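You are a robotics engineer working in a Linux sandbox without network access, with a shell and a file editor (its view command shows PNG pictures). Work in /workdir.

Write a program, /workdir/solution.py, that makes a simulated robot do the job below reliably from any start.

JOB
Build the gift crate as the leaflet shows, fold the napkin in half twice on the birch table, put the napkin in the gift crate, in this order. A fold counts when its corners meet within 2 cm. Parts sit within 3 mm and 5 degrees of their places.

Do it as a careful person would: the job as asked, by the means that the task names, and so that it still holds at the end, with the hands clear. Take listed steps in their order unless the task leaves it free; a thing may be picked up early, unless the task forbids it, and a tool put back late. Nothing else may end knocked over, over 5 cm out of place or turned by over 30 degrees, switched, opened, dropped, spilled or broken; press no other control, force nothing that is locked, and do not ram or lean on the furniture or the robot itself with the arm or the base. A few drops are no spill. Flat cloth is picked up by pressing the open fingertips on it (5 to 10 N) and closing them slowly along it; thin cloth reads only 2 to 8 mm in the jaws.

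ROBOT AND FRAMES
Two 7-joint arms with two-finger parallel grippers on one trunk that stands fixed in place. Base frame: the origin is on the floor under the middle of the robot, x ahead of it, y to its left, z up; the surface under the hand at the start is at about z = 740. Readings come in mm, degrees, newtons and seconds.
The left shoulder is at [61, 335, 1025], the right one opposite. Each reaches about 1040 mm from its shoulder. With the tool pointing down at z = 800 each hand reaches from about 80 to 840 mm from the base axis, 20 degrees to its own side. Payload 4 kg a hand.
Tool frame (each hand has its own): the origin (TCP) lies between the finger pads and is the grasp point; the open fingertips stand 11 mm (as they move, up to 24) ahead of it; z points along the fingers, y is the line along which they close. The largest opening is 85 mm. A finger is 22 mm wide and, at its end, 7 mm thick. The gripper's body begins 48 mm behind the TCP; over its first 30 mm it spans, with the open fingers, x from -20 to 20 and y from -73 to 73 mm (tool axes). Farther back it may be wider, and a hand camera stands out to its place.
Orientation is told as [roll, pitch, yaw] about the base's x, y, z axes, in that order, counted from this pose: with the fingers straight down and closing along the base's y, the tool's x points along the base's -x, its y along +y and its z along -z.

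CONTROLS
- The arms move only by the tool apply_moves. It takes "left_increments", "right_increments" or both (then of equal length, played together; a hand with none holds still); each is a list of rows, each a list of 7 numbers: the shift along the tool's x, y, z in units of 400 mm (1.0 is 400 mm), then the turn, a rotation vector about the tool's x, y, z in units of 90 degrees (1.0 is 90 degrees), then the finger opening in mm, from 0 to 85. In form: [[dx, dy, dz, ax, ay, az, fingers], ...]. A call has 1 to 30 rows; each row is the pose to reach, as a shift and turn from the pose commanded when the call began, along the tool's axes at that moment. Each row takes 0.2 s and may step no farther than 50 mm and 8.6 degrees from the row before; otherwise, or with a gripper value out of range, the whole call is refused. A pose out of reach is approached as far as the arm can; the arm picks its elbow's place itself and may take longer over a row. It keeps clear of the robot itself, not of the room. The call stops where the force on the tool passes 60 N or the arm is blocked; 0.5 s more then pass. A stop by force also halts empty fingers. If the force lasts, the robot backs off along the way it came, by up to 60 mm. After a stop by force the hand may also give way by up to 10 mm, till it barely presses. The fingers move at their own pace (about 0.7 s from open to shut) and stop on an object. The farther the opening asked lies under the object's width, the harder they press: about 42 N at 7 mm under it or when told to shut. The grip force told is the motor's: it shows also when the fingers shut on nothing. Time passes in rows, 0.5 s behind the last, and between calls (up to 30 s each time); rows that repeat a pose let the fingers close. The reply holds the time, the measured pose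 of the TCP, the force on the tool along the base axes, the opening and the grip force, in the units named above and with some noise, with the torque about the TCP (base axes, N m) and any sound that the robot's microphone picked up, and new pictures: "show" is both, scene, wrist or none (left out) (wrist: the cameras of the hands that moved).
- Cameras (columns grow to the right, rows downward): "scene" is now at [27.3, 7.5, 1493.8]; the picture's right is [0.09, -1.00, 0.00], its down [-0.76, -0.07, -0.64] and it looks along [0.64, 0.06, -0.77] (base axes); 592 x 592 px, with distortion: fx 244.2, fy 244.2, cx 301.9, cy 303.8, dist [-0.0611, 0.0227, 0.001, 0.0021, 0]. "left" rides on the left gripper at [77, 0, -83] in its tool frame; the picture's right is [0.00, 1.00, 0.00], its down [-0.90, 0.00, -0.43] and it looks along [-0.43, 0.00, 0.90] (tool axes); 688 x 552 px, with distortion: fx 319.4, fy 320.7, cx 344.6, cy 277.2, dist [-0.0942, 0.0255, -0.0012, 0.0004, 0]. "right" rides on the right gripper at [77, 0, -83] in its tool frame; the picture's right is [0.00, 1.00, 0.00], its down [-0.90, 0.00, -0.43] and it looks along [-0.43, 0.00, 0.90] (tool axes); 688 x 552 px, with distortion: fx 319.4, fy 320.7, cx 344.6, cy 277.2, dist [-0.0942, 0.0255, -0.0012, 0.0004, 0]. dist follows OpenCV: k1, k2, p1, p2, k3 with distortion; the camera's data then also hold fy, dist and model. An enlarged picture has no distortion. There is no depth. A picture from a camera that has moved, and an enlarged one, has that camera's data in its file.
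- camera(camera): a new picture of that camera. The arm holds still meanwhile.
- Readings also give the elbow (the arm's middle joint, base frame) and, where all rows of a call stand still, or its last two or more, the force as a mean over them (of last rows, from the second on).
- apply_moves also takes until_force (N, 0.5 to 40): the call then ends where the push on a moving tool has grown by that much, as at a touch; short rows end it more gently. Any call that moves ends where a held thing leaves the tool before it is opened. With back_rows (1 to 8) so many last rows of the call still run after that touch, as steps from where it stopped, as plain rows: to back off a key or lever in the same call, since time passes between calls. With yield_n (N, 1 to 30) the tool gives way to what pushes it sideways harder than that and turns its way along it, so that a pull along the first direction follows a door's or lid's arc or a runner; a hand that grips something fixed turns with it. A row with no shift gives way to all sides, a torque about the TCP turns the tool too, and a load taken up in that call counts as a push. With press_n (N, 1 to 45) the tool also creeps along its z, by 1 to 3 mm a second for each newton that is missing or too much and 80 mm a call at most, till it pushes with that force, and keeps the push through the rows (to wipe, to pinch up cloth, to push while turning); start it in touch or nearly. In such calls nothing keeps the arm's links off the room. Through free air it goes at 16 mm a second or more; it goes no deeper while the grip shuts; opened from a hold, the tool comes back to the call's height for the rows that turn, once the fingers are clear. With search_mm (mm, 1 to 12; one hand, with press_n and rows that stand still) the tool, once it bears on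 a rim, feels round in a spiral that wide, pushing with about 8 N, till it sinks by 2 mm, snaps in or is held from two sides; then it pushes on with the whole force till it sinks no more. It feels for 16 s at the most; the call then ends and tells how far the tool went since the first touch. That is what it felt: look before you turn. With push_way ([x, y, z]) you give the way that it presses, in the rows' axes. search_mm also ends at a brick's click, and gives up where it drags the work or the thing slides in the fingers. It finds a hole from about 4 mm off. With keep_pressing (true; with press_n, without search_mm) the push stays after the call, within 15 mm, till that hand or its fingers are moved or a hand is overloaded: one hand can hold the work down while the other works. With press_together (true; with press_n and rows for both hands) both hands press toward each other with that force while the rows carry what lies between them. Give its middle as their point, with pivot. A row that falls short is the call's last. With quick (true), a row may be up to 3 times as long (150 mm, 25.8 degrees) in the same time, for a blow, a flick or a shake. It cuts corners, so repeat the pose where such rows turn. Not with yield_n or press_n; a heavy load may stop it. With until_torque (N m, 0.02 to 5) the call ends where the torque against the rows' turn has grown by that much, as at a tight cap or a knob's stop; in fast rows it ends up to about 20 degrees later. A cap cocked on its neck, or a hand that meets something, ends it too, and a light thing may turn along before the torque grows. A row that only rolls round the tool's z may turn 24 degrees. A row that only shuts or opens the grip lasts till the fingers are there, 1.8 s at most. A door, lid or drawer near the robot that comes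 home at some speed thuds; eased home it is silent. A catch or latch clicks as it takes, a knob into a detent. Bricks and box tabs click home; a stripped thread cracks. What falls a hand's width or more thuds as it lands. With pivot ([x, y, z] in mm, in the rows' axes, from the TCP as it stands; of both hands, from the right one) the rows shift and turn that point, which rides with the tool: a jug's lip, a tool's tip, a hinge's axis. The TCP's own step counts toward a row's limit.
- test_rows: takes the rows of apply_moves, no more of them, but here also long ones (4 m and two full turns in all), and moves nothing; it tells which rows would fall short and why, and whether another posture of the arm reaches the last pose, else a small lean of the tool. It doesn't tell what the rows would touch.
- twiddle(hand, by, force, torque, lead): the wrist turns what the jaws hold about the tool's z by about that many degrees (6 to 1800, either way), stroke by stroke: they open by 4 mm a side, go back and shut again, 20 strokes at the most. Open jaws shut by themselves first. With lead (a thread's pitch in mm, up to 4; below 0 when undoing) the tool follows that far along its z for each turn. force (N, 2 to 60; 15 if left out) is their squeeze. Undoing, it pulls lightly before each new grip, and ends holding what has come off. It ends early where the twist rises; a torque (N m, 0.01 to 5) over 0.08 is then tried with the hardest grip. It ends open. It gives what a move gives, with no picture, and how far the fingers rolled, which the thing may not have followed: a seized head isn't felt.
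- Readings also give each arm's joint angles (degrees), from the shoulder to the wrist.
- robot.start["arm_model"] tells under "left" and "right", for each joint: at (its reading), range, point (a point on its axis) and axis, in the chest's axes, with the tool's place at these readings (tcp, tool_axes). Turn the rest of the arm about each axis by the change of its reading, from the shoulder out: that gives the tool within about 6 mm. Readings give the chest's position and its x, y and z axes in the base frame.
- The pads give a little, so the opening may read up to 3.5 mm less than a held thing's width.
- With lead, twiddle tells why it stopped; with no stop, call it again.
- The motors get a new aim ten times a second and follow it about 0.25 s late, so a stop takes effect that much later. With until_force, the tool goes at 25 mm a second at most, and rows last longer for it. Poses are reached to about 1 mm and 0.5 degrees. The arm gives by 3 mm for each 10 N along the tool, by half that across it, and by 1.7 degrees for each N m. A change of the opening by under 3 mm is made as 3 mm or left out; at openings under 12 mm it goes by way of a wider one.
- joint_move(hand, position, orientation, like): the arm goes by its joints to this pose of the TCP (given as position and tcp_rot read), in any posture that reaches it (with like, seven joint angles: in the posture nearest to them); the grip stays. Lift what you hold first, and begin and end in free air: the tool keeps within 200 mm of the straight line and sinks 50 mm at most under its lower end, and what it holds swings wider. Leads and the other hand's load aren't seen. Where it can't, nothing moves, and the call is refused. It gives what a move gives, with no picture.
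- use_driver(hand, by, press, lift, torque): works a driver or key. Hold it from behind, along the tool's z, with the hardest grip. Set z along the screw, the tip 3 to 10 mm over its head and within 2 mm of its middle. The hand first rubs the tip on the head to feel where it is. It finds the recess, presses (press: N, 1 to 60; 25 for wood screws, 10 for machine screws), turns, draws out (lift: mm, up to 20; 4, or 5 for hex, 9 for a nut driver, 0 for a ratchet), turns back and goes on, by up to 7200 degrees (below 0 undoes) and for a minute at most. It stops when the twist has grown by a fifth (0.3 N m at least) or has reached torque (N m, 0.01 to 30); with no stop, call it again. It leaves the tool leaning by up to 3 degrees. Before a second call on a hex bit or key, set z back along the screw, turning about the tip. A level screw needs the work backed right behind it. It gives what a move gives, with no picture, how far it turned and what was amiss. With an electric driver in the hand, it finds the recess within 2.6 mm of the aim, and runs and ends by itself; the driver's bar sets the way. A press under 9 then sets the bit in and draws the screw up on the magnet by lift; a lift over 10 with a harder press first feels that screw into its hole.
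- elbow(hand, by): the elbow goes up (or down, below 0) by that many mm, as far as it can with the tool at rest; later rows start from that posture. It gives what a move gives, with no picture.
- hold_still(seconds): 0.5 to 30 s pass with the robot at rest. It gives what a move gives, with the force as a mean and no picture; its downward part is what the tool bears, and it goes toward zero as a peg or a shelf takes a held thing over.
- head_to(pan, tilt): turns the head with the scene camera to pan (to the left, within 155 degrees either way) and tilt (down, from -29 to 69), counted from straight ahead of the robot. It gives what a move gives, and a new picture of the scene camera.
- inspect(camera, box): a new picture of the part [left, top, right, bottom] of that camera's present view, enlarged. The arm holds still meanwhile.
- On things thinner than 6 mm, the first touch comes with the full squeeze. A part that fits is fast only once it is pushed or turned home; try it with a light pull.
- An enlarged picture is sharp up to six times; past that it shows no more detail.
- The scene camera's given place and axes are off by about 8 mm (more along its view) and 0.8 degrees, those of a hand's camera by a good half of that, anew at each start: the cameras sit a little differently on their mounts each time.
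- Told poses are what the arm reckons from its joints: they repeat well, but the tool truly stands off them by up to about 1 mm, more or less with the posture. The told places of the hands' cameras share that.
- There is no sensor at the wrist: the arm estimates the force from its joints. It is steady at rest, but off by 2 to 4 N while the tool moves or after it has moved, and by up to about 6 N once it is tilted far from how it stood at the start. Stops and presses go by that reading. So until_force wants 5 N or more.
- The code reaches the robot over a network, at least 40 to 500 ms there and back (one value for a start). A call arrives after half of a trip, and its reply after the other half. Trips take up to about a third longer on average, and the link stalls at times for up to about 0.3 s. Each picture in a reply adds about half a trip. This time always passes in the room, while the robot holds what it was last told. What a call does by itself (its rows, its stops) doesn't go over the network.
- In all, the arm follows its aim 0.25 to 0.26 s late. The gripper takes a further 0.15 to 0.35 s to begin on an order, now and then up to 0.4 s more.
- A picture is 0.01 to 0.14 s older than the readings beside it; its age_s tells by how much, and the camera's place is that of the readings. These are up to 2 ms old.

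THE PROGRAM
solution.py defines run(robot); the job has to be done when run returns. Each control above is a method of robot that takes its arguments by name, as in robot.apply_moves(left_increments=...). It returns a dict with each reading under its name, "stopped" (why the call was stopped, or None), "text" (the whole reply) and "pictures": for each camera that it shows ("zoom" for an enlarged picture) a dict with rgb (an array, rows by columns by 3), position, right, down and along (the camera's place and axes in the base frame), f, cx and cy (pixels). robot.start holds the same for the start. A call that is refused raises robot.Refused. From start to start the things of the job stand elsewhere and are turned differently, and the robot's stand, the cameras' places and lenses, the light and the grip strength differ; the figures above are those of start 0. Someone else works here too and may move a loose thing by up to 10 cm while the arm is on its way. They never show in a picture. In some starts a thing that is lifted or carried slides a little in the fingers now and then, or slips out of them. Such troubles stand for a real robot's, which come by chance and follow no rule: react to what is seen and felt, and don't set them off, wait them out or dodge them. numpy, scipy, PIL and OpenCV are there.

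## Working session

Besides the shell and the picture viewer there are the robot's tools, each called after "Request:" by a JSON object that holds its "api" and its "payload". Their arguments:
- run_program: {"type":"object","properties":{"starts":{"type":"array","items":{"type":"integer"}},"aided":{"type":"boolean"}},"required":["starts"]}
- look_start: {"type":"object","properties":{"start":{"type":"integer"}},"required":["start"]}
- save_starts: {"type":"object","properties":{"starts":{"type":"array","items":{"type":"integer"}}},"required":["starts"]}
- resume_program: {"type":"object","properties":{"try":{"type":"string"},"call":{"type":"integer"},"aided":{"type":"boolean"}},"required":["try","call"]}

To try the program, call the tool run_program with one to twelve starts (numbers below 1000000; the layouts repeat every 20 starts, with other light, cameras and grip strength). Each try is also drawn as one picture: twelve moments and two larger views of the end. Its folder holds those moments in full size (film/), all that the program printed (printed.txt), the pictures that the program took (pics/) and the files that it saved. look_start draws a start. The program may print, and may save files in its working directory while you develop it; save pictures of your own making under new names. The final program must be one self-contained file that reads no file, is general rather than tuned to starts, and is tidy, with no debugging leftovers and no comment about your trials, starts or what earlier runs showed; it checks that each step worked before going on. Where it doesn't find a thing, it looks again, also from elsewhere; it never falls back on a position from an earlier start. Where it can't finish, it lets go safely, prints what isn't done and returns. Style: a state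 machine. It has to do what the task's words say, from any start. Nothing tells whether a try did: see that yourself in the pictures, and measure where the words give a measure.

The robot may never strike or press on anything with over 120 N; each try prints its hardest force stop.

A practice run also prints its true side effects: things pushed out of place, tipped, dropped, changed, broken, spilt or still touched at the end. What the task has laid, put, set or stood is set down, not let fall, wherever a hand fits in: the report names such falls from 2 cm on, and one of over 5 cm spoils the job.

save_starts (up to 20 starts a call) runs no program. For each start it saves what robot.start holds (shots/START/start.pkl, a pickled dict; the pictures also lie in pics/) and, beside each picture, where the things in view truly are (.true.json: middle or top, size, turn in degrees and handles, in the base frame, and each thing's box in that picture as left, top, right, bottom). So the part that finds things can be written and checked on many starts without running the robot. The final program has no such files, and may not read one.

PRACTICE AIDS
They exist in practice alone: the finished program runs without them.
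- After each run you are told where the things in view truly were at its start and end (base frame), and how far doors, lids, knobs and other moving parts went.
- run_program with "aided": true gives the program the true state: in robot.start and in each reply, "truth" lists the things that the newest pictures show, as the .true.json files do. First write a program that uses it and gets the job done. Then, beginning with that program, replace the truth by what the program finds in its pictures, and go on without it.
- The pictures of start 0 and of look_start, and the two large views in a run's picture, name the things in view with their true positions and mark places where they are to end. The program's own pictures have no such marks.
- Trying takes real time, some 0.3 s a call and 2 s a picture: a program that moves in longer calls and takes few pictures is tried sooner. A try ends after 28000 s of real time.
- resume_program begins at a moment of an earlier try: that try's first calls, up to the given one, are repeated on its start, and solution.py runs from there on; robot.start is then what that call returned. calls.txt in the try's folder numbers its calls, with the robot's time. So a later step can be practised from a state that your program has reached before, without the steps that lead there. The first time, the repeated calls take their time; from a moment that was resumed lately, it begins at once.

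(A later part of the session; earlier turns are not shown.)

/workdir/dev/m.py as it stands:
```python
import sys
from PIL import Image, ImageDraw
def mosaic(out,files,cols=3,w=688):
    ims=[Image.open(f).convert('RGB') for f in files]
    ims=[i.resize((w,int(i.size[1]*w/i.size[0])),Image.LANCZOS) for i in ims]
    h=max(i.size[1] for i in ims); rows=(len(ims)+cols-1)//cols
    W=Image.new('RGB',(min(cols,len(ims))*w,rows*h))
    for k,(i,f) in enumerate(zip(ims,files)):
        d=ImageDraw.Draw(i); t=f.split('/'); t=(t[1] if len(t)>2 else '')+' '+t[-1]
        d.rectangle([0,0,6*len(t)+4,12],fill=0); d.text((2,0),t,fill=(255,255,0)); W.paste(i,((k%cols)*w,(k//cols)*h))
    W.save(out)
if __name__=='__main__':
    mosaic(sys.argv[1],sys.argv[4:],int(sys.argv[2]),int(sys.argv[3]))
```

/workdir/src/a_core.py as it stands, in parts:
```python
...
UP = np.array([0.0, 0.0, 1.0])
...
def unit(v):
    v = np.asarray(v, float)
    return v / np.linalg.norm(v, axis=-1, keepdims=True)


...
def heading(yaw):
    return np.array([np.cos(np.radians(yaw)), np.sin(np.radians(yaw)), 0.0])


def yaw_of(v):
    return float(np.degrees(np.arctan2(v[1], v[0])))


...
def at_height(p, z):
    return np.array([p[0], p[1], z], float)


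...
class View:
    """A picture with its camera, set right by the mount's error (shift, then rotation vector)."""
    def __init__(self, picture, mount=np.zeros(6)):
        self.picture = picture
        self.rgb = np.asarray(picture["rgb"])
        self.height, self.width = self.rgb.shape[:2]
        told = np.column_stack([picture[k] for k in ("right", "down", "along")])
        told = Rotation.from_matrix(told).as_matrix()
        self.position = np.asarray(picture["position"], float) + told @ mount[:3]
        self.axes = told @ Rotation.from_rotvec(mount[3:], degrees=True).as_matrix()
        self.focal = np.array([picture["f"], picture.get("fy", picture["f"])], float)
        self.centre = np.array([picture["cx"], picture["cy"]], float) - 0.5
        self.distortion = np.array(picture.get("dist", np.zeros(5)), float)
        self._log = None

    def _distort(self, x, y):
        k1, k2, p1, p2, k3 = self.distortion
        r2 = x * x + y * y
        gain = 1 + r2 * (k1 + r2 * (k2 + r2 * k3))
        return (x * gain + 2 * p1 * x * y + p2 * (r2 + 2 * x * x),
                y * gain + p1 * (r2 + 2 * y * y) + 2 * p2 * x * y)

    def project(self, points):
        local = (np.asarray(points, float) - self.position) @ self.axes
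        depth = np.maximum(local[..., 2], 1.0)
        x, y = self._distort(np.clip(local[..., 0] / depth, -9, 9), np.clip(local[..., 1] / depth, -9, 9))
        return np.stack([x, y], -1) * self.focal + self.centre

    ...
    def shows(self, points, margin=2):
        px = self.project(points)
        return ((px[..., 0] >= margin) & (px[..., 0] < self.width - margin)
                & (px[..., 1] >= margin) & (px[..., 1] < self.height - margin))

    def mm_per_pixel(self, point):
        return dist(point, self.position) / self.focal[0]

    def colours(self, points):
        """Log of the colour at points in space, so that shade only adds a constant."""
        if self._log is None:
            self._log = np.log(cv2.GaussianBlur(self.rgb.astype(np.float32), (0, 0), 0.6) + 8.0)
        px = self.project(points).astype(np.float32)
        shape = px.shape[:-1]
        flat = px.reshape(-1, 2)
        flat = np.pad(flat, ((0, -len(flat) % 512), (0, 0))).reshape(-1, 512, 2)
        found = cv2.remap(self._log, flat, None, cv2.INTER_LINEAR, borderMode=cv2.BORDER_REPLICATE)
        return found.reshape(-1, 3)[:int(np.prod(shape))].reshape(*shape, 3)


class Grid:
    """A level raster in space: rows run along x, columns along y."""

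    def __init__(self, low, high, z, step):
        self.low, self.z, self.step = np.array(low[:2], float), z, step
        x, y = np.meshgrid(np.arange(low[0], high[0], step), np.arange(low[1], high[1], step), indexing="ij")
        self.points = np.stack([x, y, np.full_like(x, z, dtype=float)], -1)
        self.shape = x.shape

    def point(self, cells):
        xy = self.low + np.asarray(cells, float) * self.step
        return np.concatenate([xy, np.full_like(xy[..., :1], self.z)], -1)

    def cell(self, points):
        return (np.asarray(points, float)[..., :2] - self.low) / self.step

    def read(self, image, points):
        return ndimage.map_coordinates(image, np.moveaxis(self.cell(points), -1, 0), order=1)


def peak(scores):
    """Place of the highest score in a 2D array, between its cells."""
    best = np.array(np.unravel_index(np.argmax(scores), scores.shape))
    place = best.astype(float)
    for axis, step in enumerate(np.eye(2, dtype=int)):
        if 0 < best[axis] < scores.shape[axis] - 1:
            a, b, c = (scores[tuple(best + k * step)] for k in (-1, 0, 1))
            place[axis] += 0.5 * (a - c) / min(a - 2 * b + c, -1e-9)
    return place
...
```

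View /workdir/v/a.png

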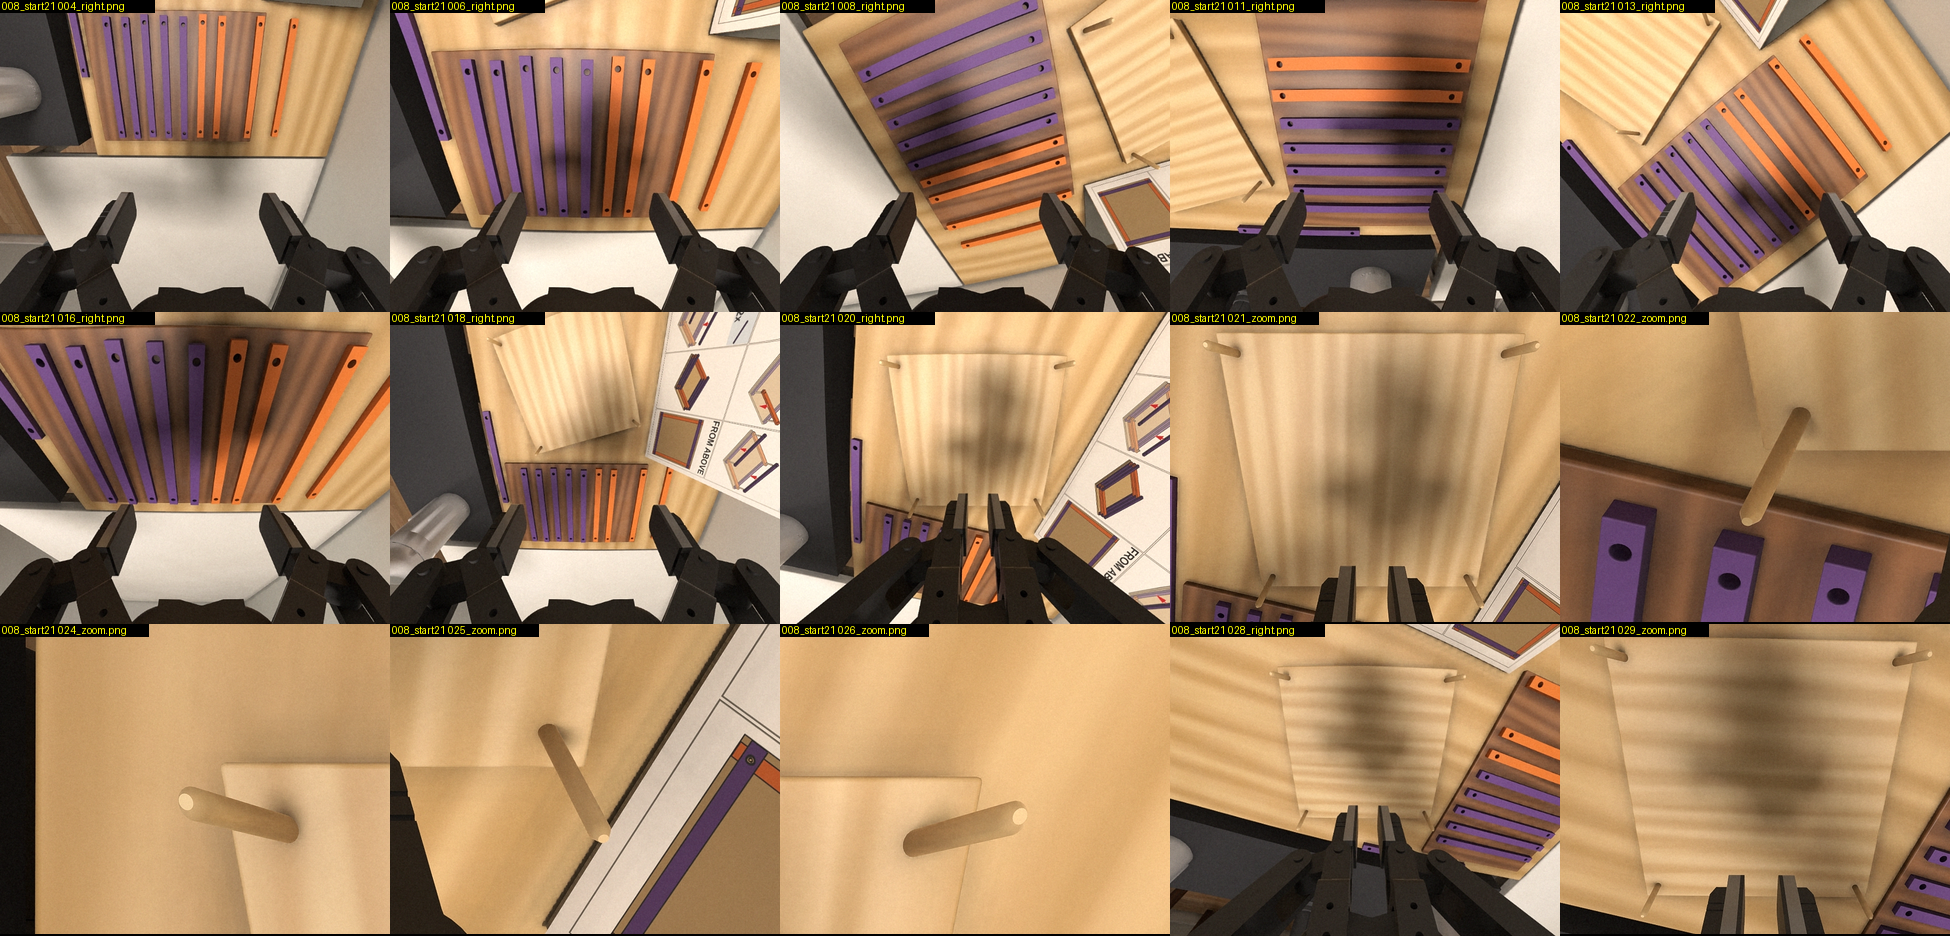

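Request:
{"api": "run_program", "payload": {"starts": [25,12,36,18,10], "aided": true}}

```text
start 25: the program ran to its end; ended at 36 s after 30 calls; force stops 0; side effects: none; picture: runs/009_start25/film.png
truly, at the start (base frame, mm): gift crate middle [404.0, -109.0, 770.0], turned -85.0 degrees; purple slat middle [240.0, -425.0, 752.0], turned -89.0 degrees; purple slat middle [276.0, -426.0, 752.0], turned -89.0 degrees; orange slat middle [453.0, -419.0, 752.0], turned -89.0 degrees; orange slat middle [514.0, -470.0, 752.0], turned -94.0 degrees; purple slat middle [312.0, -427.0, 752.0], turned -89.0 degrees; purple slat middle [347.0, -422.0, 752.0], turned -89.0 degrees; orange slat middle [696.0, -446.0, 744.0], turned -106.0 degrees; orange slat middle [560.0, -417.0, 752.0], turned -89.0 degrees; purple slat middle [382.0, -423.0, 752.0], turned -89.0 degrees; purple slat middle [418.0, -424.0, 752.0], turned -89.0 degrees; napkin middle [629.0, 319.0, 759.0], its own corners [[518.0, 365.0, 745.0], [600.0, 203.0, 756.0], [740.0, 269.0, 745.0], [662.0, 433.0, 745.0]], 30% lying open; birch table top [498.0, 0.0, 740.0], turned -90.0 degrees; gift crate top [404.0, -109.0, 751.0], turned -85.0 degrees; crate leaflet middle [654.0, -57.0, 873.0], turned -88.0 degrees; napkin tray middle [631.0, 319.0, 748.0], turned -62.0 degrees
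truly, at the end (base frame, mm): gift crate middle [404.0, -109.0, 770.0], turned -85.0 degrees; purple slat middle [240.0, -425.0, 752.0], turned -89.0 degrees; purple slat middle [276.0, -426.0, 752.0], turned -89.0 degrees; orange slat middle [453.0, -419.0, 752.0], turned -89.0 degrees; orange slat middle [514.0, -470.0, 752.0], turned -94.0 degrees; purple slat middle [312.0, -427.0, 752.0], turned -89.0 degrees; purple slat middle [347.0, -422.0, 752.0], turned -89.0 degrees; orange slat middle [696.0, -446.0, 744.0], turned -106.0 degrees; orange slat middle [560.0, -417.0, 752.0], turned -89.0 degrees; purple slat middle [382.0, -423.0, 752.0], turned -89.0 degrees; purple slat middle [418.0, -424.0, 752.0], turned -89.0 degrees; napkin middle [629.0, 319.0, 759.0], its own corners [[518.0, 365.0, 745.0], [600.0, 203.0, 756.0], [740.0, 269.0, 745.0], [662.0, 433.0, 745.0]], 30% lying open; birch table top [498.0, 0.0, 740.0], turned -90.0 degrees; gift crate top [404.0, -109.0, 751.0], turned -85.0 degrees; crate leaflet middle [654.0, -57.0, 873.0], turned -88.0 degrees; slat board middle [400.0, -423.0, 744.0], turned -89.0 degrees

start 12: the program ran to its end; ended at 40 s after 30 calls; force stops 0; side effects: none; picture: runs/009_start12/film.png
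truly, at the start (base frame, mm): gift crate middle [473.0, -202.0, 770.0], turned -87.0 degrees; purple slat middle [287.0, -407.0, 752.0], turned -96.0 degrees; purple slat middle [334.0, -470.0, 752.0], turned -90.0 degrees; orange slat middle [762.0, -470.0, 744.0], turned 105.0 degrees; orange slat middle [547.0, -470.0, 752.0], turned -90.0 degrees; purple slat middle [369.0, -472.0, 752.0], turned -90.0 degrees; purple slat middle [405.0, -468.0, 752.0], turned -90.0 degrees; orange slat middle [582.0, -472.0, 752.0], turned -90.0 degrees; orange slat middle [618.0, -468.0, 752.0], turned -90.0 degrees; purple slat middle [440.0, -470.0, 752.0], turned -90.0 degrees; purple slat middle [476.0, -472.0, 752.0], turned -90.0 degrees; napkin middle [661.0, 291.0, 759.0], its own corners [[573.0, 373.0, 745.0], [594.0, 192.0, 756.0], [748.0, 205.0, 745.0], [732.0, 386.0, 745.0]], 30% lying open; birch table top [548.0, -50.0, 740.0], turned -90.0 degrees; gift crate top [473.0, -202.0, 751.0], turned -87.0 degrees; slat board middle [458.0, -470.0, 744.0], turned -90.0 degrees; crate leaflet middle [723.0, -96.0, 873.0], turned -92.0 degrees
truly, at the end (base frame, mm): gift crate middle [473.0, -202.0, 770.0], turned -87.0 degrees; purple slat middle [287.0, -407.0, 752.0], turned -96.0 degrees; purple slat middle [334.0, -470.0, 752.0], turned -90.0 degrees; orange slat middle [762.0, -470.0, 744.0], turned 105.0 degrees; orange slat middle [547.0, -470.0, 752.0], turned -90.0 degrees; purple slat middle [369.0, -472.0, 752.0], turned -90.0 degrees; purple slat middle [405.0, -468.0, 752.0], turned -90.0 degrees; orange slat middle [582.0, -472.0, 752.0], turned -90.0 degrees; orange slat middle [618.0, -468.0, 752.0], turned -90.0 degrees; purple slat middle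 [440.0, -470.0, 752.0], turned -90.0 degrees; purple slat middle [476.0, -472.0, 752.0], turned -90.0 degrees; napkin middle [661.0, 291.0, 759.0], its own corners [[573.0, 373.0, 745.0], [594.0, 192.0, 756.0], [748.0, 205.0, 745.0], [732.0, 386.0, 745.0]], 30% lying open; birch table top [548.0, -50.0, 740.0], turned -90.0 degrees; gift crate top [473.0, -202.0, 751.0], turned -87.0 degrees; crate leaflet middle [723.0, -96.0, 873.0], turned -92.0 degrees; slat board middle [458.0, -470.0, 744.0], turned -90.0 degrees

start 36: the program ran to its end; ended at 49 s after 30 calls; force stops 0; side effects: none; picture: runs/009_start36/film.png
truly, at the start (base frame, mm): gift crate middle [396.0, -196.0, 770.0], turned -86.0 degrees; purple slat middle [248.0, -468.0, 752.0], turned -90.0 degrees; purple slat middle [284.0, -470.0, 752.0], turned -90.0 degrees; orange slat middle [461.0, -468.0, 752.0], turned -90.0 degrees; orange slat middle [497.0, -470.0, 752.0], turned -90.0 degrees; purple slat middle [319.0, -472.0, 752.0], turned -90.0 degrees; purple slat middle [355.0, -468.0, 752.0], turned -90.0 degrees; orange slat middle [532.0, -472.0, 752.0], turned -90.0 degrees; orange slat middle [643.0, -469.0, 749.0], turned 128.0 degrees; purple slat middle [390.0, -470.0, 752.0], turned -90.0 degrees; purple slat middle [426.0, -472.0, 752.0], turned -90.0 degrees; napkin middle [638.0, 325.0, 759.0], its own corners [[566.0, 421.0, 745.0], [554.0, 240.0, 756.0], [708.0, 225.0, 745.0], [725.0, 406.0, 745.0]], 30% lying open; birch table top [498.0, -50.0, 740.0], turned -90.0 degrees; gift crate top [396.0, -196.0, 751.0], turned -86.0 degrees; slat board middle [408.0, -470.0, 744.0], turned -90.0 degrees; crate leaflet middle [657.0, -97.0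, 873.0], turned -94.0 degrees
truly, at the end (base frame, mm): gift crate middle [396.0, -196.0, 770.0], turned -86.0 degrees; purple slat middle [248.0, -468.0, 752.0], turned -90.0 degrees; purple slat middle [284.0, -470.0, 752.0], turned -90.0 degrees; orange slat middle [461.0, -468.0, 752.0], turned -90.0 degrees; orange slat middle [497.0, -470.0, 752.0], turned -90.0 degrees; purple slat middle [319.0, -472.0, 752.0], turned -90.0 degrees; purple slat middle [355.0, -468.0, 752.0], turned -90.0 degrees; orange slat middle [532.0, -472.0, 752.0], turned -90.0 degrees; orange slat middle [643.0, -469.0, 749.0], turned 128.0 degrees; purple slat middle [390.0, -470.0, 752.0], turned -90.0 degrees; purple slat middle [426.0, -472.0, 752.0], turned -90.0 degrees; napkin middle [638.0, 325.0, 759.0], its own corners [[566.0, 421.0, 745.0], [554.0, 240.0, 756.0], [708.0, 225.0, 745.0], [725.0, 406.0, 745.0]], 30% lying open; birch table top [498.0, -50.0, 740.0], turned -90.0 degrees; gift crate top [396.0, -196.0, 751.0], turned -86.0 degrees; crate leaflet middle [657.0, -97.0, 873.0], turned -94.0 degrees; slat board middle [408.0, -470.0, 744.0], turned -90.0 degrees

start 18: the program ran to its end; ended at 40 s after 30 calls; force stops 0; side effects: none; picture: runs/009_start18/film.png
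truly, at the start (base frame, mm): gift crate middle [508.0, -194.0, 770.0], turned -94.0 degrees; purple slat middle [347.0, -391.0, 752.0], turned 92.0 degrees; purple slat middle [384.0, -470.0, 752.0], turned -90.0 degrees; orange slat middle [561.0, -468.0, 752.0], turned -90.0 degrees; orange slat middle [597.0, -470.0, 752.0], turned -90.0 degrees; purple slat middle [419.0, -472.0, 752.0], turned -90.0 degrees; purple slat middle [455.0, -468.0, 752.0], turned -90.0 degrees; orange slat middle [632.0, -472.0, 752.0], turned -90.0 degrees; orange slat middle [668.0, -468.0, 752.0], turned -90.0 degrees; purple slat middle [490.0, -470.0, 752.0], turned -90.0 degrees; purple slat middle [526.0, -472.0, 752.0], turned -90.0 degrees; napkin middle [756.0, 280.0, 759.0], its own corners [[660.0, 352.0, 745.0], [700.0, 174.0, 756.0], [851.0, 204.0, 745.0], [817.0, 382.0, 745.0]], 30% lying open; birch table top [598.0, -50.0, 740.0], turned -90.0 degrees; gift crate top [508.0, -194.0, 751.0], turned -94.0 degrees; slat board middle [508.0, -470.0, 744.0], turned -90.0 degrees; crate leaflet middle [766.0, -102.0, 873.0], turned -94.0 degrees
truly, at the end (base frame, mm): gift crate middle [508.0, -194.0, 770.0], turned -94.0 degrees; purple slat middle [347.0, -391.0, 752.0], turned 92.0 degrees; purple slat middle [384.0, -470.0, 752.0], turned -90.0 degrees; orange slat middle [561.0, -468.0, 752.0], turned -90.0 degrees; orange slat middle [597.0, -470.0, 752.0], turned -90.0 degrees; purple slat middle [419.0, -472.0, 752.0], turned -90.0 degrees; purple slat middle [455.0, -468.0, 752.0], turned -90.0 degrees; orange slat middle [632.0, -472.0, 752.0], turned -90.0 degrees; orange slat middle [668.0, -468.0, 752.0], turned -90.0 degrees; purple slat middle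 [490.0, -470.0, 752.0], turned -90.0 degrees; purple slat middle [526.0, -472.0, 752.0], turned -90.0 degrees; napkin middle [756.0, 280.0, 759.0], its own corners [[660.0, 352.0, 745.0], [700.0, 174.0, 756.0], [851.0, 204.0, 745.0], [817.0, 382.0, 745.0]], 30% lying open; birch table top [598.0, -50.0, 740.0], turned -90.0 degrees; gift crate top [508.0, -194.0, 751.0], turned -94.0 degrees; crate leaflet middle [766.0, -102.0, 873.0], turned -94.0 degrees; slat board middle [508.0, -470.0, 744.0], turned -90.0 degrees

start 10: the program ran to its end; ended at 45 s after 30 calls; force stops 0; side effects: none; picture: runs/009_start10/film.png
truly, at the start (base frame, mm): gift crate middle [420.0, -177.0, 770.0], turned -98.0 degrees; purple slat middle [248.0, -468.0, 752.0], turned -90.0 degrees; purple slat middle [284.0, -470.0, 752.0], turned -90.0 degrees; orange slat middle [461.0, -468.0, 752.0], turned -90.0 degrees; orange slat middle [497.0, -470.0, 752.0], turned -90.0 degrees; purple slat middle [319.0, -472.0, 752.0], turned -90.0 degrees; purple slat middle [355.0, -468.0, 752.0], turned -90.0 degrees; orange slat middle [532.0, -472.0, 752.0], turned -90.0 degrees; orange slat middle [664.0, -395.0, 749.0], turned -158.0 degrees; purple slat middle [390.0, -470.0, 752.0], turned -90.0 degrees; purple slat middle [426.0, -472.0, 752.0], turned -90.0 degrees; napkin middle [659.0, 277.0, 759.0], its own corners [[610.0, 387.0, 745.0], [558.0, 213.0, 756.0], [705.0, 164.0, 745.0], [762.0, 337.0, 745.0]], 30% lying open; birch table top [498.0, -50.0, 740.0], turned -90.0 degrees; gift crate top [420.0, -177.0, 751.0], turned -98.0 degrees; slat board middle [408.0, -470.0, 744.0], turned -90.0 degrees; crate leaflet middle [675.0, -98.0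, 873.0], turned -89.0 degrees
truly, at the end (base frame, mm): gift crate middle [420.0, -177.0, 770.0], turned -98.0 degrees; purple slat middle [248.0, -468.0, 752.0], turned -90.0 degrees; purple slat middle [284.0, -470.0, 752.0], turned -90.0 degrees; orange slat middle [461.0, -468.0, 752.0], turned -90.0 degrees; orange slat middle [497.0, -470.0, 752.0], turned -90.0 degrees; purple slat middle [319.0, -472.0, 752.0], turned -90.0 degrees; purple slat middle [355.0, -468.0, 752.0], turned -90.0 degrees; orange slat middle [532.0, -472.0, 752.0], turned -90.0 degrees; orange slat middle [664.0, -395.0, 749.0], turned -158.0 degrees; purple slat middle [390.0, -470.0, 752.0], turned -90.0 degrees; purple slat middle [426.0, -472.0, 752.0], turned -90.0 degrees; napkin middle [659.0, 277.0, 759.0], its own corners [[610.0, 387.0, 745.0], [558.0, 213.0, 756.0], [705.0, 164.0, 745.0], [762.0, 337.0, 745.0]], 30% lying open; birch table top [498.0, -50.0, 740.0], turned -90.0 degrees; gift crate top [420.0, -177.0, 751.0], turned -98.0 degrees; crate leaflet middle [675.0, -98.0, 873.0], turned -89.0 degrees; slat board middle [408.0, -470.0, 744.0], turned -90.0 degrees
```

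```bash
cd /workdir; python3 dev/m.py v/a.png 5 390 $(for k in 3 5 6 7; do for s in 25 12 36 18 10; do ls runs/009_start$s/pics/*_right.png | sed -n "$((k+1))p"; done; done | grep -v XXX | sed -n '1,5p;16,20p') $(for s in 25 12 36 18 10; do ls runs/009_start$s/pics/*_zoom.png | sed -n 1p; done)
```

```text
(no output)
```

View /workdir/v/a.png

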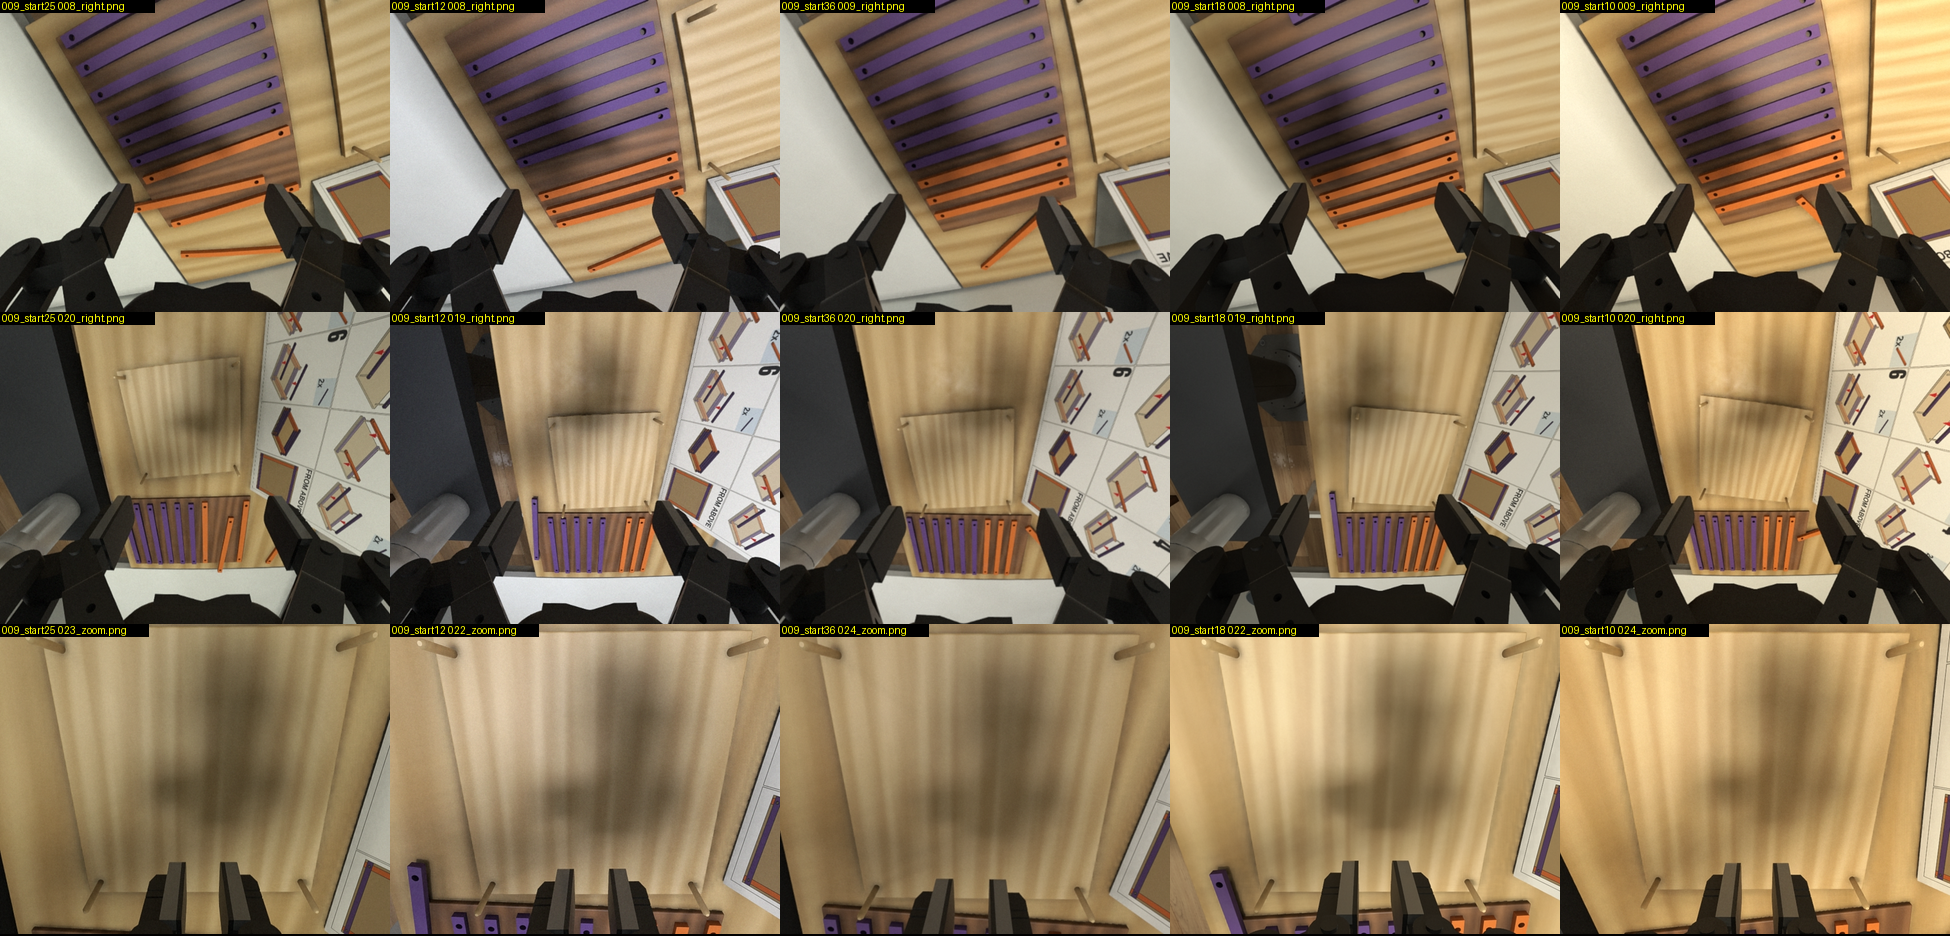

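```bash
cd /workdir; cat > dev/off.py <<'EOF'
import json,glob,os,pickle,sys,time
import numpy as np
from PIL import Image
def loadpic(png):
    d=json.load(open(png[:-4]+'.json')); d['rgb']=np.array(Image.open(png).convert('RGB')); return d
def pics(run,kind='*'): return sorted(glob.glob(f'runs/{run}/pics/*_{kind}.png'))
def truth(s): return json.load(open(f'shots/{s%20}/pics/000_scene.true.json'))['things']
for f in sorted(glob.glob('src/*.py')): exec(compile(open(f).read(),f,'exec'))
np.set_printoptions(precision=2,suppress=True,linewidth=200)
def save(name,img):
    img=np.asarray(img)
    if img.dtype!=np.uint8: img=np.clip(img,0,255).astype(np.uint8)
    Image.fromarray(img).save(name)
def tile(ims,cols):
    h=max(i.shape[0] for i in ims); w=max(i.shape[1] for i in ims); rows=(len(ims)+cols-1)//cols
    W=np.zeros((rows*h,cols*w,3),np.uint8)
    for k,i in enumerate(ims):
        if i.ndim==2: i=np.dstack([i]*3)
        W[(k//cols)*h:(k//cols)*h+i.shape[0],(k%cols)*w:(k%cols)*w+i.shape[1]]=np.clip(i,0,255)
    return W
EOF
cat > /tmp/t.py <<'EOF'
exec(open('dev/off.py').read())
for s in range(20):
    st=pickle.load(open(f'shots/{s}/start.pkl','rb')); v=View(st['pictures']['right'])
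    g=Grid((230,-620),(620,-200),752,2); c=v.colours(g.points)[v.shows(g.points)]
    c=c[c.max(1)>np.log(45)]
    rg=c[:,0]-c[:,1]; bg=c[:,2]-c[:,1]
    from scipy.cluster.vq import kmeans2
    k,l=kmeans2(np.c_[rg,bg],np.array([[.2,.4],[.7,-.8],[.35,-.3],[.2,-.45],[0,0]]),minit='matrix')
    print(s,' | '.join(f'{a:.2f} {b:.2f}' for a,b in k))
EOF
python3 /tmp/t.py 2>/dev/null
```

```text
0 0.34 0.29 | 0.64 -0.71 | 0.33 -0.32 | 0.25 -0.43 | 0.12 -0.15
1 0.31 0.35 | 0.58 -0.57 | 0.26 -0.21 | 0.25 -0.38 | 0.05 -0.10
2 0.29 0.34 | 0.60 -0.69 | 0.25 -0.24 | 0.25 -0.42 | 0.04 -0.13
3 0.24 0.34 | 0.53 -0.61 | 0.23 -0.26 | 0.15 -0.37 | 0.06 -0.10
4 0.34 0.37 | 0.63 -0.63 | 0.33 -0.29 | 0.23 -0.37 | 0.14 -0.12
5 0.27 0.31 | 0.55 -0.61 | 0.24 -0.25 | 0.20 -0.40 | 0.08 -0.13
6 0.27 0.40 | 0.57 -0.54 | 0.28 -0.21 | 0.19 -0.30 | 0.19 -0.05
7 0.23 0.40 | 0.53 -0.56 | 0.24 -0.24 | 0.14 -0.31 | 0.14 -0.08
8 0.23 0.41 | 0.52 -0.57 | 0.21 -0.20 | 0.17 -0.35 | -0.02 -0.04
9 0.29 0.40 | 0.57 -0.60 | 0.29 -0.27 | 0.17 -0.31 | 0.19 -0.08
10 0.30 0.28 | 0.54 -0.61 | 0.30 -0.32 | 0.18 -0.43 | 0.20 -0.21
11 0.30 0.40 | 0.59 -0.58 | 0.32 -0.26 | 0.19 -0.30 | 0.21 -0.10
12 0.24 0.44 | 0.55 -0.53 | 0.25 -0.19 | 0.14 -0.24 | 0.17 -0.05
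13 0.26 0.39 | 0.54 -0.58 | 0.23 -0.18 | 0.19 -0.32 | 0.02 -0.05
14 0.32 0.39 | 0.61 -0.66 | 0.30 -0.27 | 0.20 -0.35 | 0.28 0.01
15 0.28 0.33 | 0.56 -0.62 | 0.23 -0.20 | 0.27 -0.37 | 0.04 -0.10
16 0.27 0.42 | 0.58 -0.56 | 0.29 -0.23 | 0.19 -0.31 | 0.18 -0.10
17 0.30 0.37 | 0.60 -0.64 | 0.30 -0.26 | 0.21 -0.36 | 0.14 -0.09
18 0.28 0.37 | 0.56 -0.62 | 0.28 -0.28 | 0.16 -0.33 | 0.19 -0.12
19 0.28 0.40 | 0.59 -0.69 | 0.27 -0.28 | 0.17 -0.37 | 0.04 -0.08
```

```bash
cd /workdir; python3 - <<'EOF'
s=open('src/a_core.py').read()
a=s.index("    def colours(self, points):"); b=s.index("class Grid:")
s=s[:a]+'''    def colours(self, points):
        return sample(self.smooth, self.project(points))

    def tints(self, points):
        """Red and blue against green, as log ratios: shade hardly changes them."""
        log = np.log(self.colours(points) + 8.0)
        return log[..., 0] - log[..., 1], log[..., 2] - log[..., 1]

    def match_outline(self, points, tangents, reach, faint):
        """Shift in pixels that lays a model outline best on the picture's edges, and the fit (0 to 1).

        faint is the relative step in colour per pixel that counts as half an edge.
        """
        pixels = self.project(points)
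        along = unit(self.project(points + 0.1 * tangents) - pixels)
        across = along[:, ::-1] * [1, -1]

        def fit(middle, span, step):
            steps = np.arange(-span, span + step / 2, step)
            shifts = middle + np.stack(np.meshgrid(steps, steps, indexing="ij"), -1)
            at = pixels + shifts[:, :, None]
            level = np.linalg.norm(sample(self.smooth, at), axis=-1) + 20
            edge, clutter = (np.linalg.norm(sample(self.smooth, at + d / 2) - sample(self.smooth, at - d / 2), axis=-1)
                             for d in (across, along))
            scores = ((edge - clutter) / (edge + clutter + faint * level)).mean(-1)
            return middle - span + peak(scores) * step, float(scores.max())

        coarse, _ = fit(np.zeros(2), np.ceil(reach), 1.0)
        return fit(coarse, 1.5, 0.25)


def sample(image, pixels):
    shape = pixels.shape[:-1]
    flat = pixels.astype(np.float32).reshape(-1, 2)
    flat = np.pad(flat, ((0, -len(flat) % 1024), (0, 0))).reshape(-1, 1024, 2)
    found = cv2.remap(image, flat, None, cv2.INTER_LINEAR, borderMode=cv2.BORDER_REPLICATE)
    return found.reshape(-1, *image.shape[2:])[:int(np.prod(shape))].reshape(*shape, *image.shape[2:])


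def ramp(values, zero, one):
    return np.clip((values - zero) / (one - zero), 0, 1)


'''+s[b:]
s=s.replace("        self._log = None\n","        self.smooth = cv2.GaussianBlur(self.rgb.astype(np.float32), (0, 0), 0.8)\n")
s=s.replace('''        told = np.column_stack([picture[k] for k in ("right", "down", "along")])
        told = Rotation.from_matrix(told).as_matrix()
        self.position = np.asarray(picture["position"], float) + told @ mount[:3]
        self.axes = told @ Rotation.from_rotvec(mount[3:], degrees=True).as_matrix()
''','''        self.set_mount(mount)
''')
s=s.replace('''    def _distort(self''','''    def set_mount(self, mount):
        told = np.column_stack([self.picture[k] for k in ("right", "down", "along")])
        self.position = np.asarray(self.picture["position"], float) + told @ mount[:3]
        self.axes = told @ Rotation.from_rotvec(mount[3:], degrees=True).as_matrix()

    def _distort(self''')
open('src/a_core.py','w').write(s)
EOF
cat > src/b_slats.py <<'EOF'


# ---------------------------------------------------------------- seeing slats

SLAT_LENGTH, SLAT_WIDTH, SLAT_HEIGHT = 235.0, 14.0, 9.0
HOLE_RADIUS, HOLE_SPAN = 3.8, 212.0


class Slat:
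    """A slat, given by the middles of its two holes on the upper face."""

    def __init__(self, colour, holes):
        self.colour, self.holes = colour, np.array(holes, float)
        self.middle = self.holes.mean(0)
        self.along = unit(self.holes[1] - self.holes[0])

    def gap_to(self, points):
        """Level distance from points to the slat's outline."""
        offset = np.asarray(points)[..., :2] - self.middle[:2]
        along = unit(self.along[:2])
        return np.hypot(np.maximum(abs(offset @ along) - SLAT_LENGTH / 2, 0),
                        np.maximum(abs(offset @ [-along[1], along[0]]) - SLAT_WIDTH / 2, 0))


def paint(view, points, colour):
    """How surely (0 to 1) the points show a slat's colour."""
    red, blue = view.tints(points)
    if colour == "purple":
        sure = ramp(blue, 0.05, 0.2) * ramp(red, 0.02, 0.12)
    else:
        sure = ramp(red, 0.40, 0.50) * ramp(blue, -0.3, -0.45)
    return sure * view.shows(points)


def find_slats(view, grid, colours=("purple", "orange")):
    """Rough poses of the slats that lie about at the grid's level: bars of their colour and size."""
    found = []
    for colour in colours:
        mask = paint(view, grid.points, colour).astype(np.float32)
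        cells = np.argwhere(mask > 0.5)
        if len(cells) < 50:
            continue
        points, weights = grid.point(cells)[:, :2], mask[mask > 0.5] * grid.step ** 2
        for _ in range(12):
            fill, middle, along = best_bar(points, weights)
            if fill < 0.62:
                break
            offset = points - middle
            lengthwise, sideways = offset @ along, offset @ [-along[1], along[0]]
            inside = (abs(lengthwise) < SLAT_LENGTH / 2 + 6) & (abs(sideways) < SLAT_WIDTH / 2 + 5)
            slope, shift = np.polyfit(lengthwise[inside], sideways[inside], 1)
            middle = middle + np.array([-along[1], along[0]]) * shift + along * np.percentile(lengthwise[inside], [1, 99]).mean()
            half = heading(yaw_of(along) + np.degrees(slope)) * HOLE_SPAN / 2
            found.append(Slat(colour, [at_height(middle, grid.z) + side * half for side in (-1, 1)]))
            points, weights = points[~inside], weights[~inside]
            if len(points) < 50:
                break
    return found


def best_bar(points, weights):
    """The place of a slat-sized bar that covers most of the points: share filled, middle, direction."""
    best = (0.0, None, None)
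    box = (int(SLAT_LENGTH / 5), int(SLAT_WIDTH / 2))
    for yaw in np.arange(0, 180, 2.0):
        axes = np.array([heading(yaw)[:2] / 5, heading(yaw + 90)[:2] / 2])
        local = points @ axes.T
        low = local.min(0) - 2
        cells = np.round(local - low).astype(int)
        shape = cells.max(0) + 3
        counts = np.bincount(cells[:, 0] * shape[1] + cells[:, 1], weights, shape[0] * shape[1]).reshape(shape)
        fill = cv2.blur(counts, box[::-1], borderType=cv2.BORDER_CONSTANT) / 10
        if fill.max() > best[0]:
            cell = np.unravel_index(np.argmax(fill), fill.shape)
            best = (float(fill.max()), np.linalg.solve(axes, cell + low), heading(yaw)[:2])
    return best


def see_hole(view, colour, guess, reach, normal=UP):
    """Pixel of the middle of a slat's hole that lies within reach (mm) of a guess, or None."""
    if not view.shows(guess, 8):
        return None
    first = unit(np.cross(normal, [0.3, 1.0, 0.0]))
    second = np.cross(normal, first)
    angles = np.linspace(0, 2 * np.pi, 28, endpoint=False)[:, None]
    spokes = np.cos(angles) * first + np.sin(angles) * second
    shift, fit = view.match_outline(guess + HOLE_RADIUS * spokes, np.cross(normal, spokes),
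                                    reach / view.mm_per_pixel(guess), 0.15)
    pixel = view.project(guess) + shift
    ray = view.ray(pixel)
    middle = view.position + ray * ((guess - view.position) @ normal) / (ray @ normal)
    painted = paint(view, middle + (HOLE_RADIUS + 2) * spokes, colour).mean()
    return pixel if fit > 0.17 and painted > 0.65 else None


def calibrate(views, slats):
    """The camera's mount error and the holes' true places, from the same holes seen from several poses."""
    guesses = np.array([hole for slat in slats for hole in slat.holes])
    colours = [slat.colour for slat in slats for _ in slat.holes]
    mount, places = np.zeros(6), guesses.copy()
    for reach in (12, 4):
        seen = [(v, h, see_hole(view, colours[h], places[h], reach))
                for v, view in enumerate(views) for h in range(len(places))]
        seen = [entry for entry in seen if entry[2] is not None]
        in_view, of_hole, pixels = (np.array(column) for column in zip(*seen))

        def errors(values):
            holes = values[6:].reshape(-1, 3)
            missed = np.zeros_like(pixels)
            for v, view in enumerate(views):
                view.set_mount(values[:6])
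                missed[in_view == v] = view.project(holes[of_hole[in_view == v]]) - pixels[in_view == v]
            return np.concatenate([missed.ravel(), values[:6] / [8, 8, 8, 1, 1, 1], (holes - guesses).ravel() / 60])

        fit = optimize.least_squares(errors, np.concatenate([mount, places.ravel()]), loss="cauchy",
                                     f_scale=reach / 6, max_nfev=40)
        mount, places = fit.x[:6], fit.x[6:].reshape(-1, 3)
        missed = np.linalg.norm(errors(fit.x)[:pixels.size].reshape(-1, 2), axis=1)
    good = np.bincount(of_hole[missed < 1.5], minlength=len(places)) >= 3
    return mount, places[good], missed, places, good
EOF
cat > /tmp/t.py <<'EOF'
exec(open('dev/off.py').read())
M={}
for run in ['008_start21']+[f'009_start{s}' for s in (25,12,36,18,10)]:
    P=pics(run,'right')[1:]
    V=[View(loadpic(p)) for p in P]
    t=time.time()
    sl=find_slats(V[0],Grid((180,-700),(880,-100),755,2))
    t1=time.time()
    mount,gp,missed,places,good=calibrate(V[:6],sl)
    M[run]=mount
    print(run,len(sl),'mount',mount,'n',len(missed),'err',np.percentile(missed,[50,80,95]),'t %.1f %.1f'%(t1-t,time.time()-t1))
    H=places.reshape(-1,2,3); g=good.reshape(-1,2).all(1)
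    print('   span',np.linalg.norm(H[g,0]-H[g,1],axis=1),'z',H[g].mean(1)[:,2].round(1))
    T=np.array([t['centre'] for t in truth(int(run.split('start')[1])) if t['name'].endswith('slat')])
    print('   dxy',np.mean([h.mean(0)[:2]-T[np.argmin(np.linalg.norm(T-h.mean(0),axis=1))][:2] for h in H[g]],0))
pickle.dump(M,open('dev/mounts.pkl','wb'))
EOF
python3 /tmp/t.py
```

```text
008_start21 9 mount [-2.46 -2.41 -2.85  0.17  0.28 -0.26] n 96 err [0.12 0.2  0.25] t 0.3 1.4
   span [208.32 208.51 208.36 208.5  208.51 208.15 208.46 208.08 208.3 ] z [756.5 756.5 756.5 756.5 756.6 756.8 756.7 749.2 756.6]
   dxy [ 1.63 -0.46]
009_start25 10 mount [-2.56  4.86  3.25  0.21 -0.16 -0.05] n 102 err [0.15 0.23 0.37] t 0.3 1.9
   span [207.89 207.92 207.89 207.73 207.99 207.99 208.01 207.98 208.03] z [757.1 757.2 757.3 757.4 757.2 757.2 757.1 757.2 757.2]
   dxy [0.68 0.06]
009_start12 10 mount [-1.54  1.15  3.31 -0.06  0.1  -0.33] n 101 err [0.25 0.41 0.58] t 0.3 1.1
   span [207.97 207.8  208.03 207.85 207.84 207.75 207.57 207.67] z [757.1 757.3 757.3 757.3 757.3 757.8 757.7 757.6]
   dxy [ 1.48 -1.  ]
009_start36 10 mount [ 3.43 -2.12  5.52  0.14 -0.55 -0.64] n 111 err [0.15 0.27 0.33] t 0.3 1.3
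   span [207.25 207.45 207.46 207.53 207.4  207.61 207.53 207.57 207.54 207.73] z [757.2 757.2 757.1 757.  757.4 757.3 757.4 757.4 757.3 753.9]
   dxy [1.5  0.07]
009_start18 10 mount [-4.98  6.64 -0.9   0.57  0.3   0.22] n 98 err [0.23 0.4  0.58] t 0.3 1.2
   span [208.45 208.28 208.33 208.56 208.29 208.27 208.2  208.12] z [756.5 756.5 756.6 756.3 756.6 756.7 756.8 756.8]
   dxy [ 0.3  -0.86]
009_start10 10 mount [-0.42  2.64 -4.43 -0.27  0.26 -0.17] n 98 err [0.15 0.24 0.36] t 0.4 1.6
   span [208.41 208.21 208.55 208.27 208.3  208.25 208.42 208.25 208.28] z [756.4 756.6 756.5 756.6 756.6 756.9 756.3 756.5 756.6]
   dxy [0.53 1.02]
```

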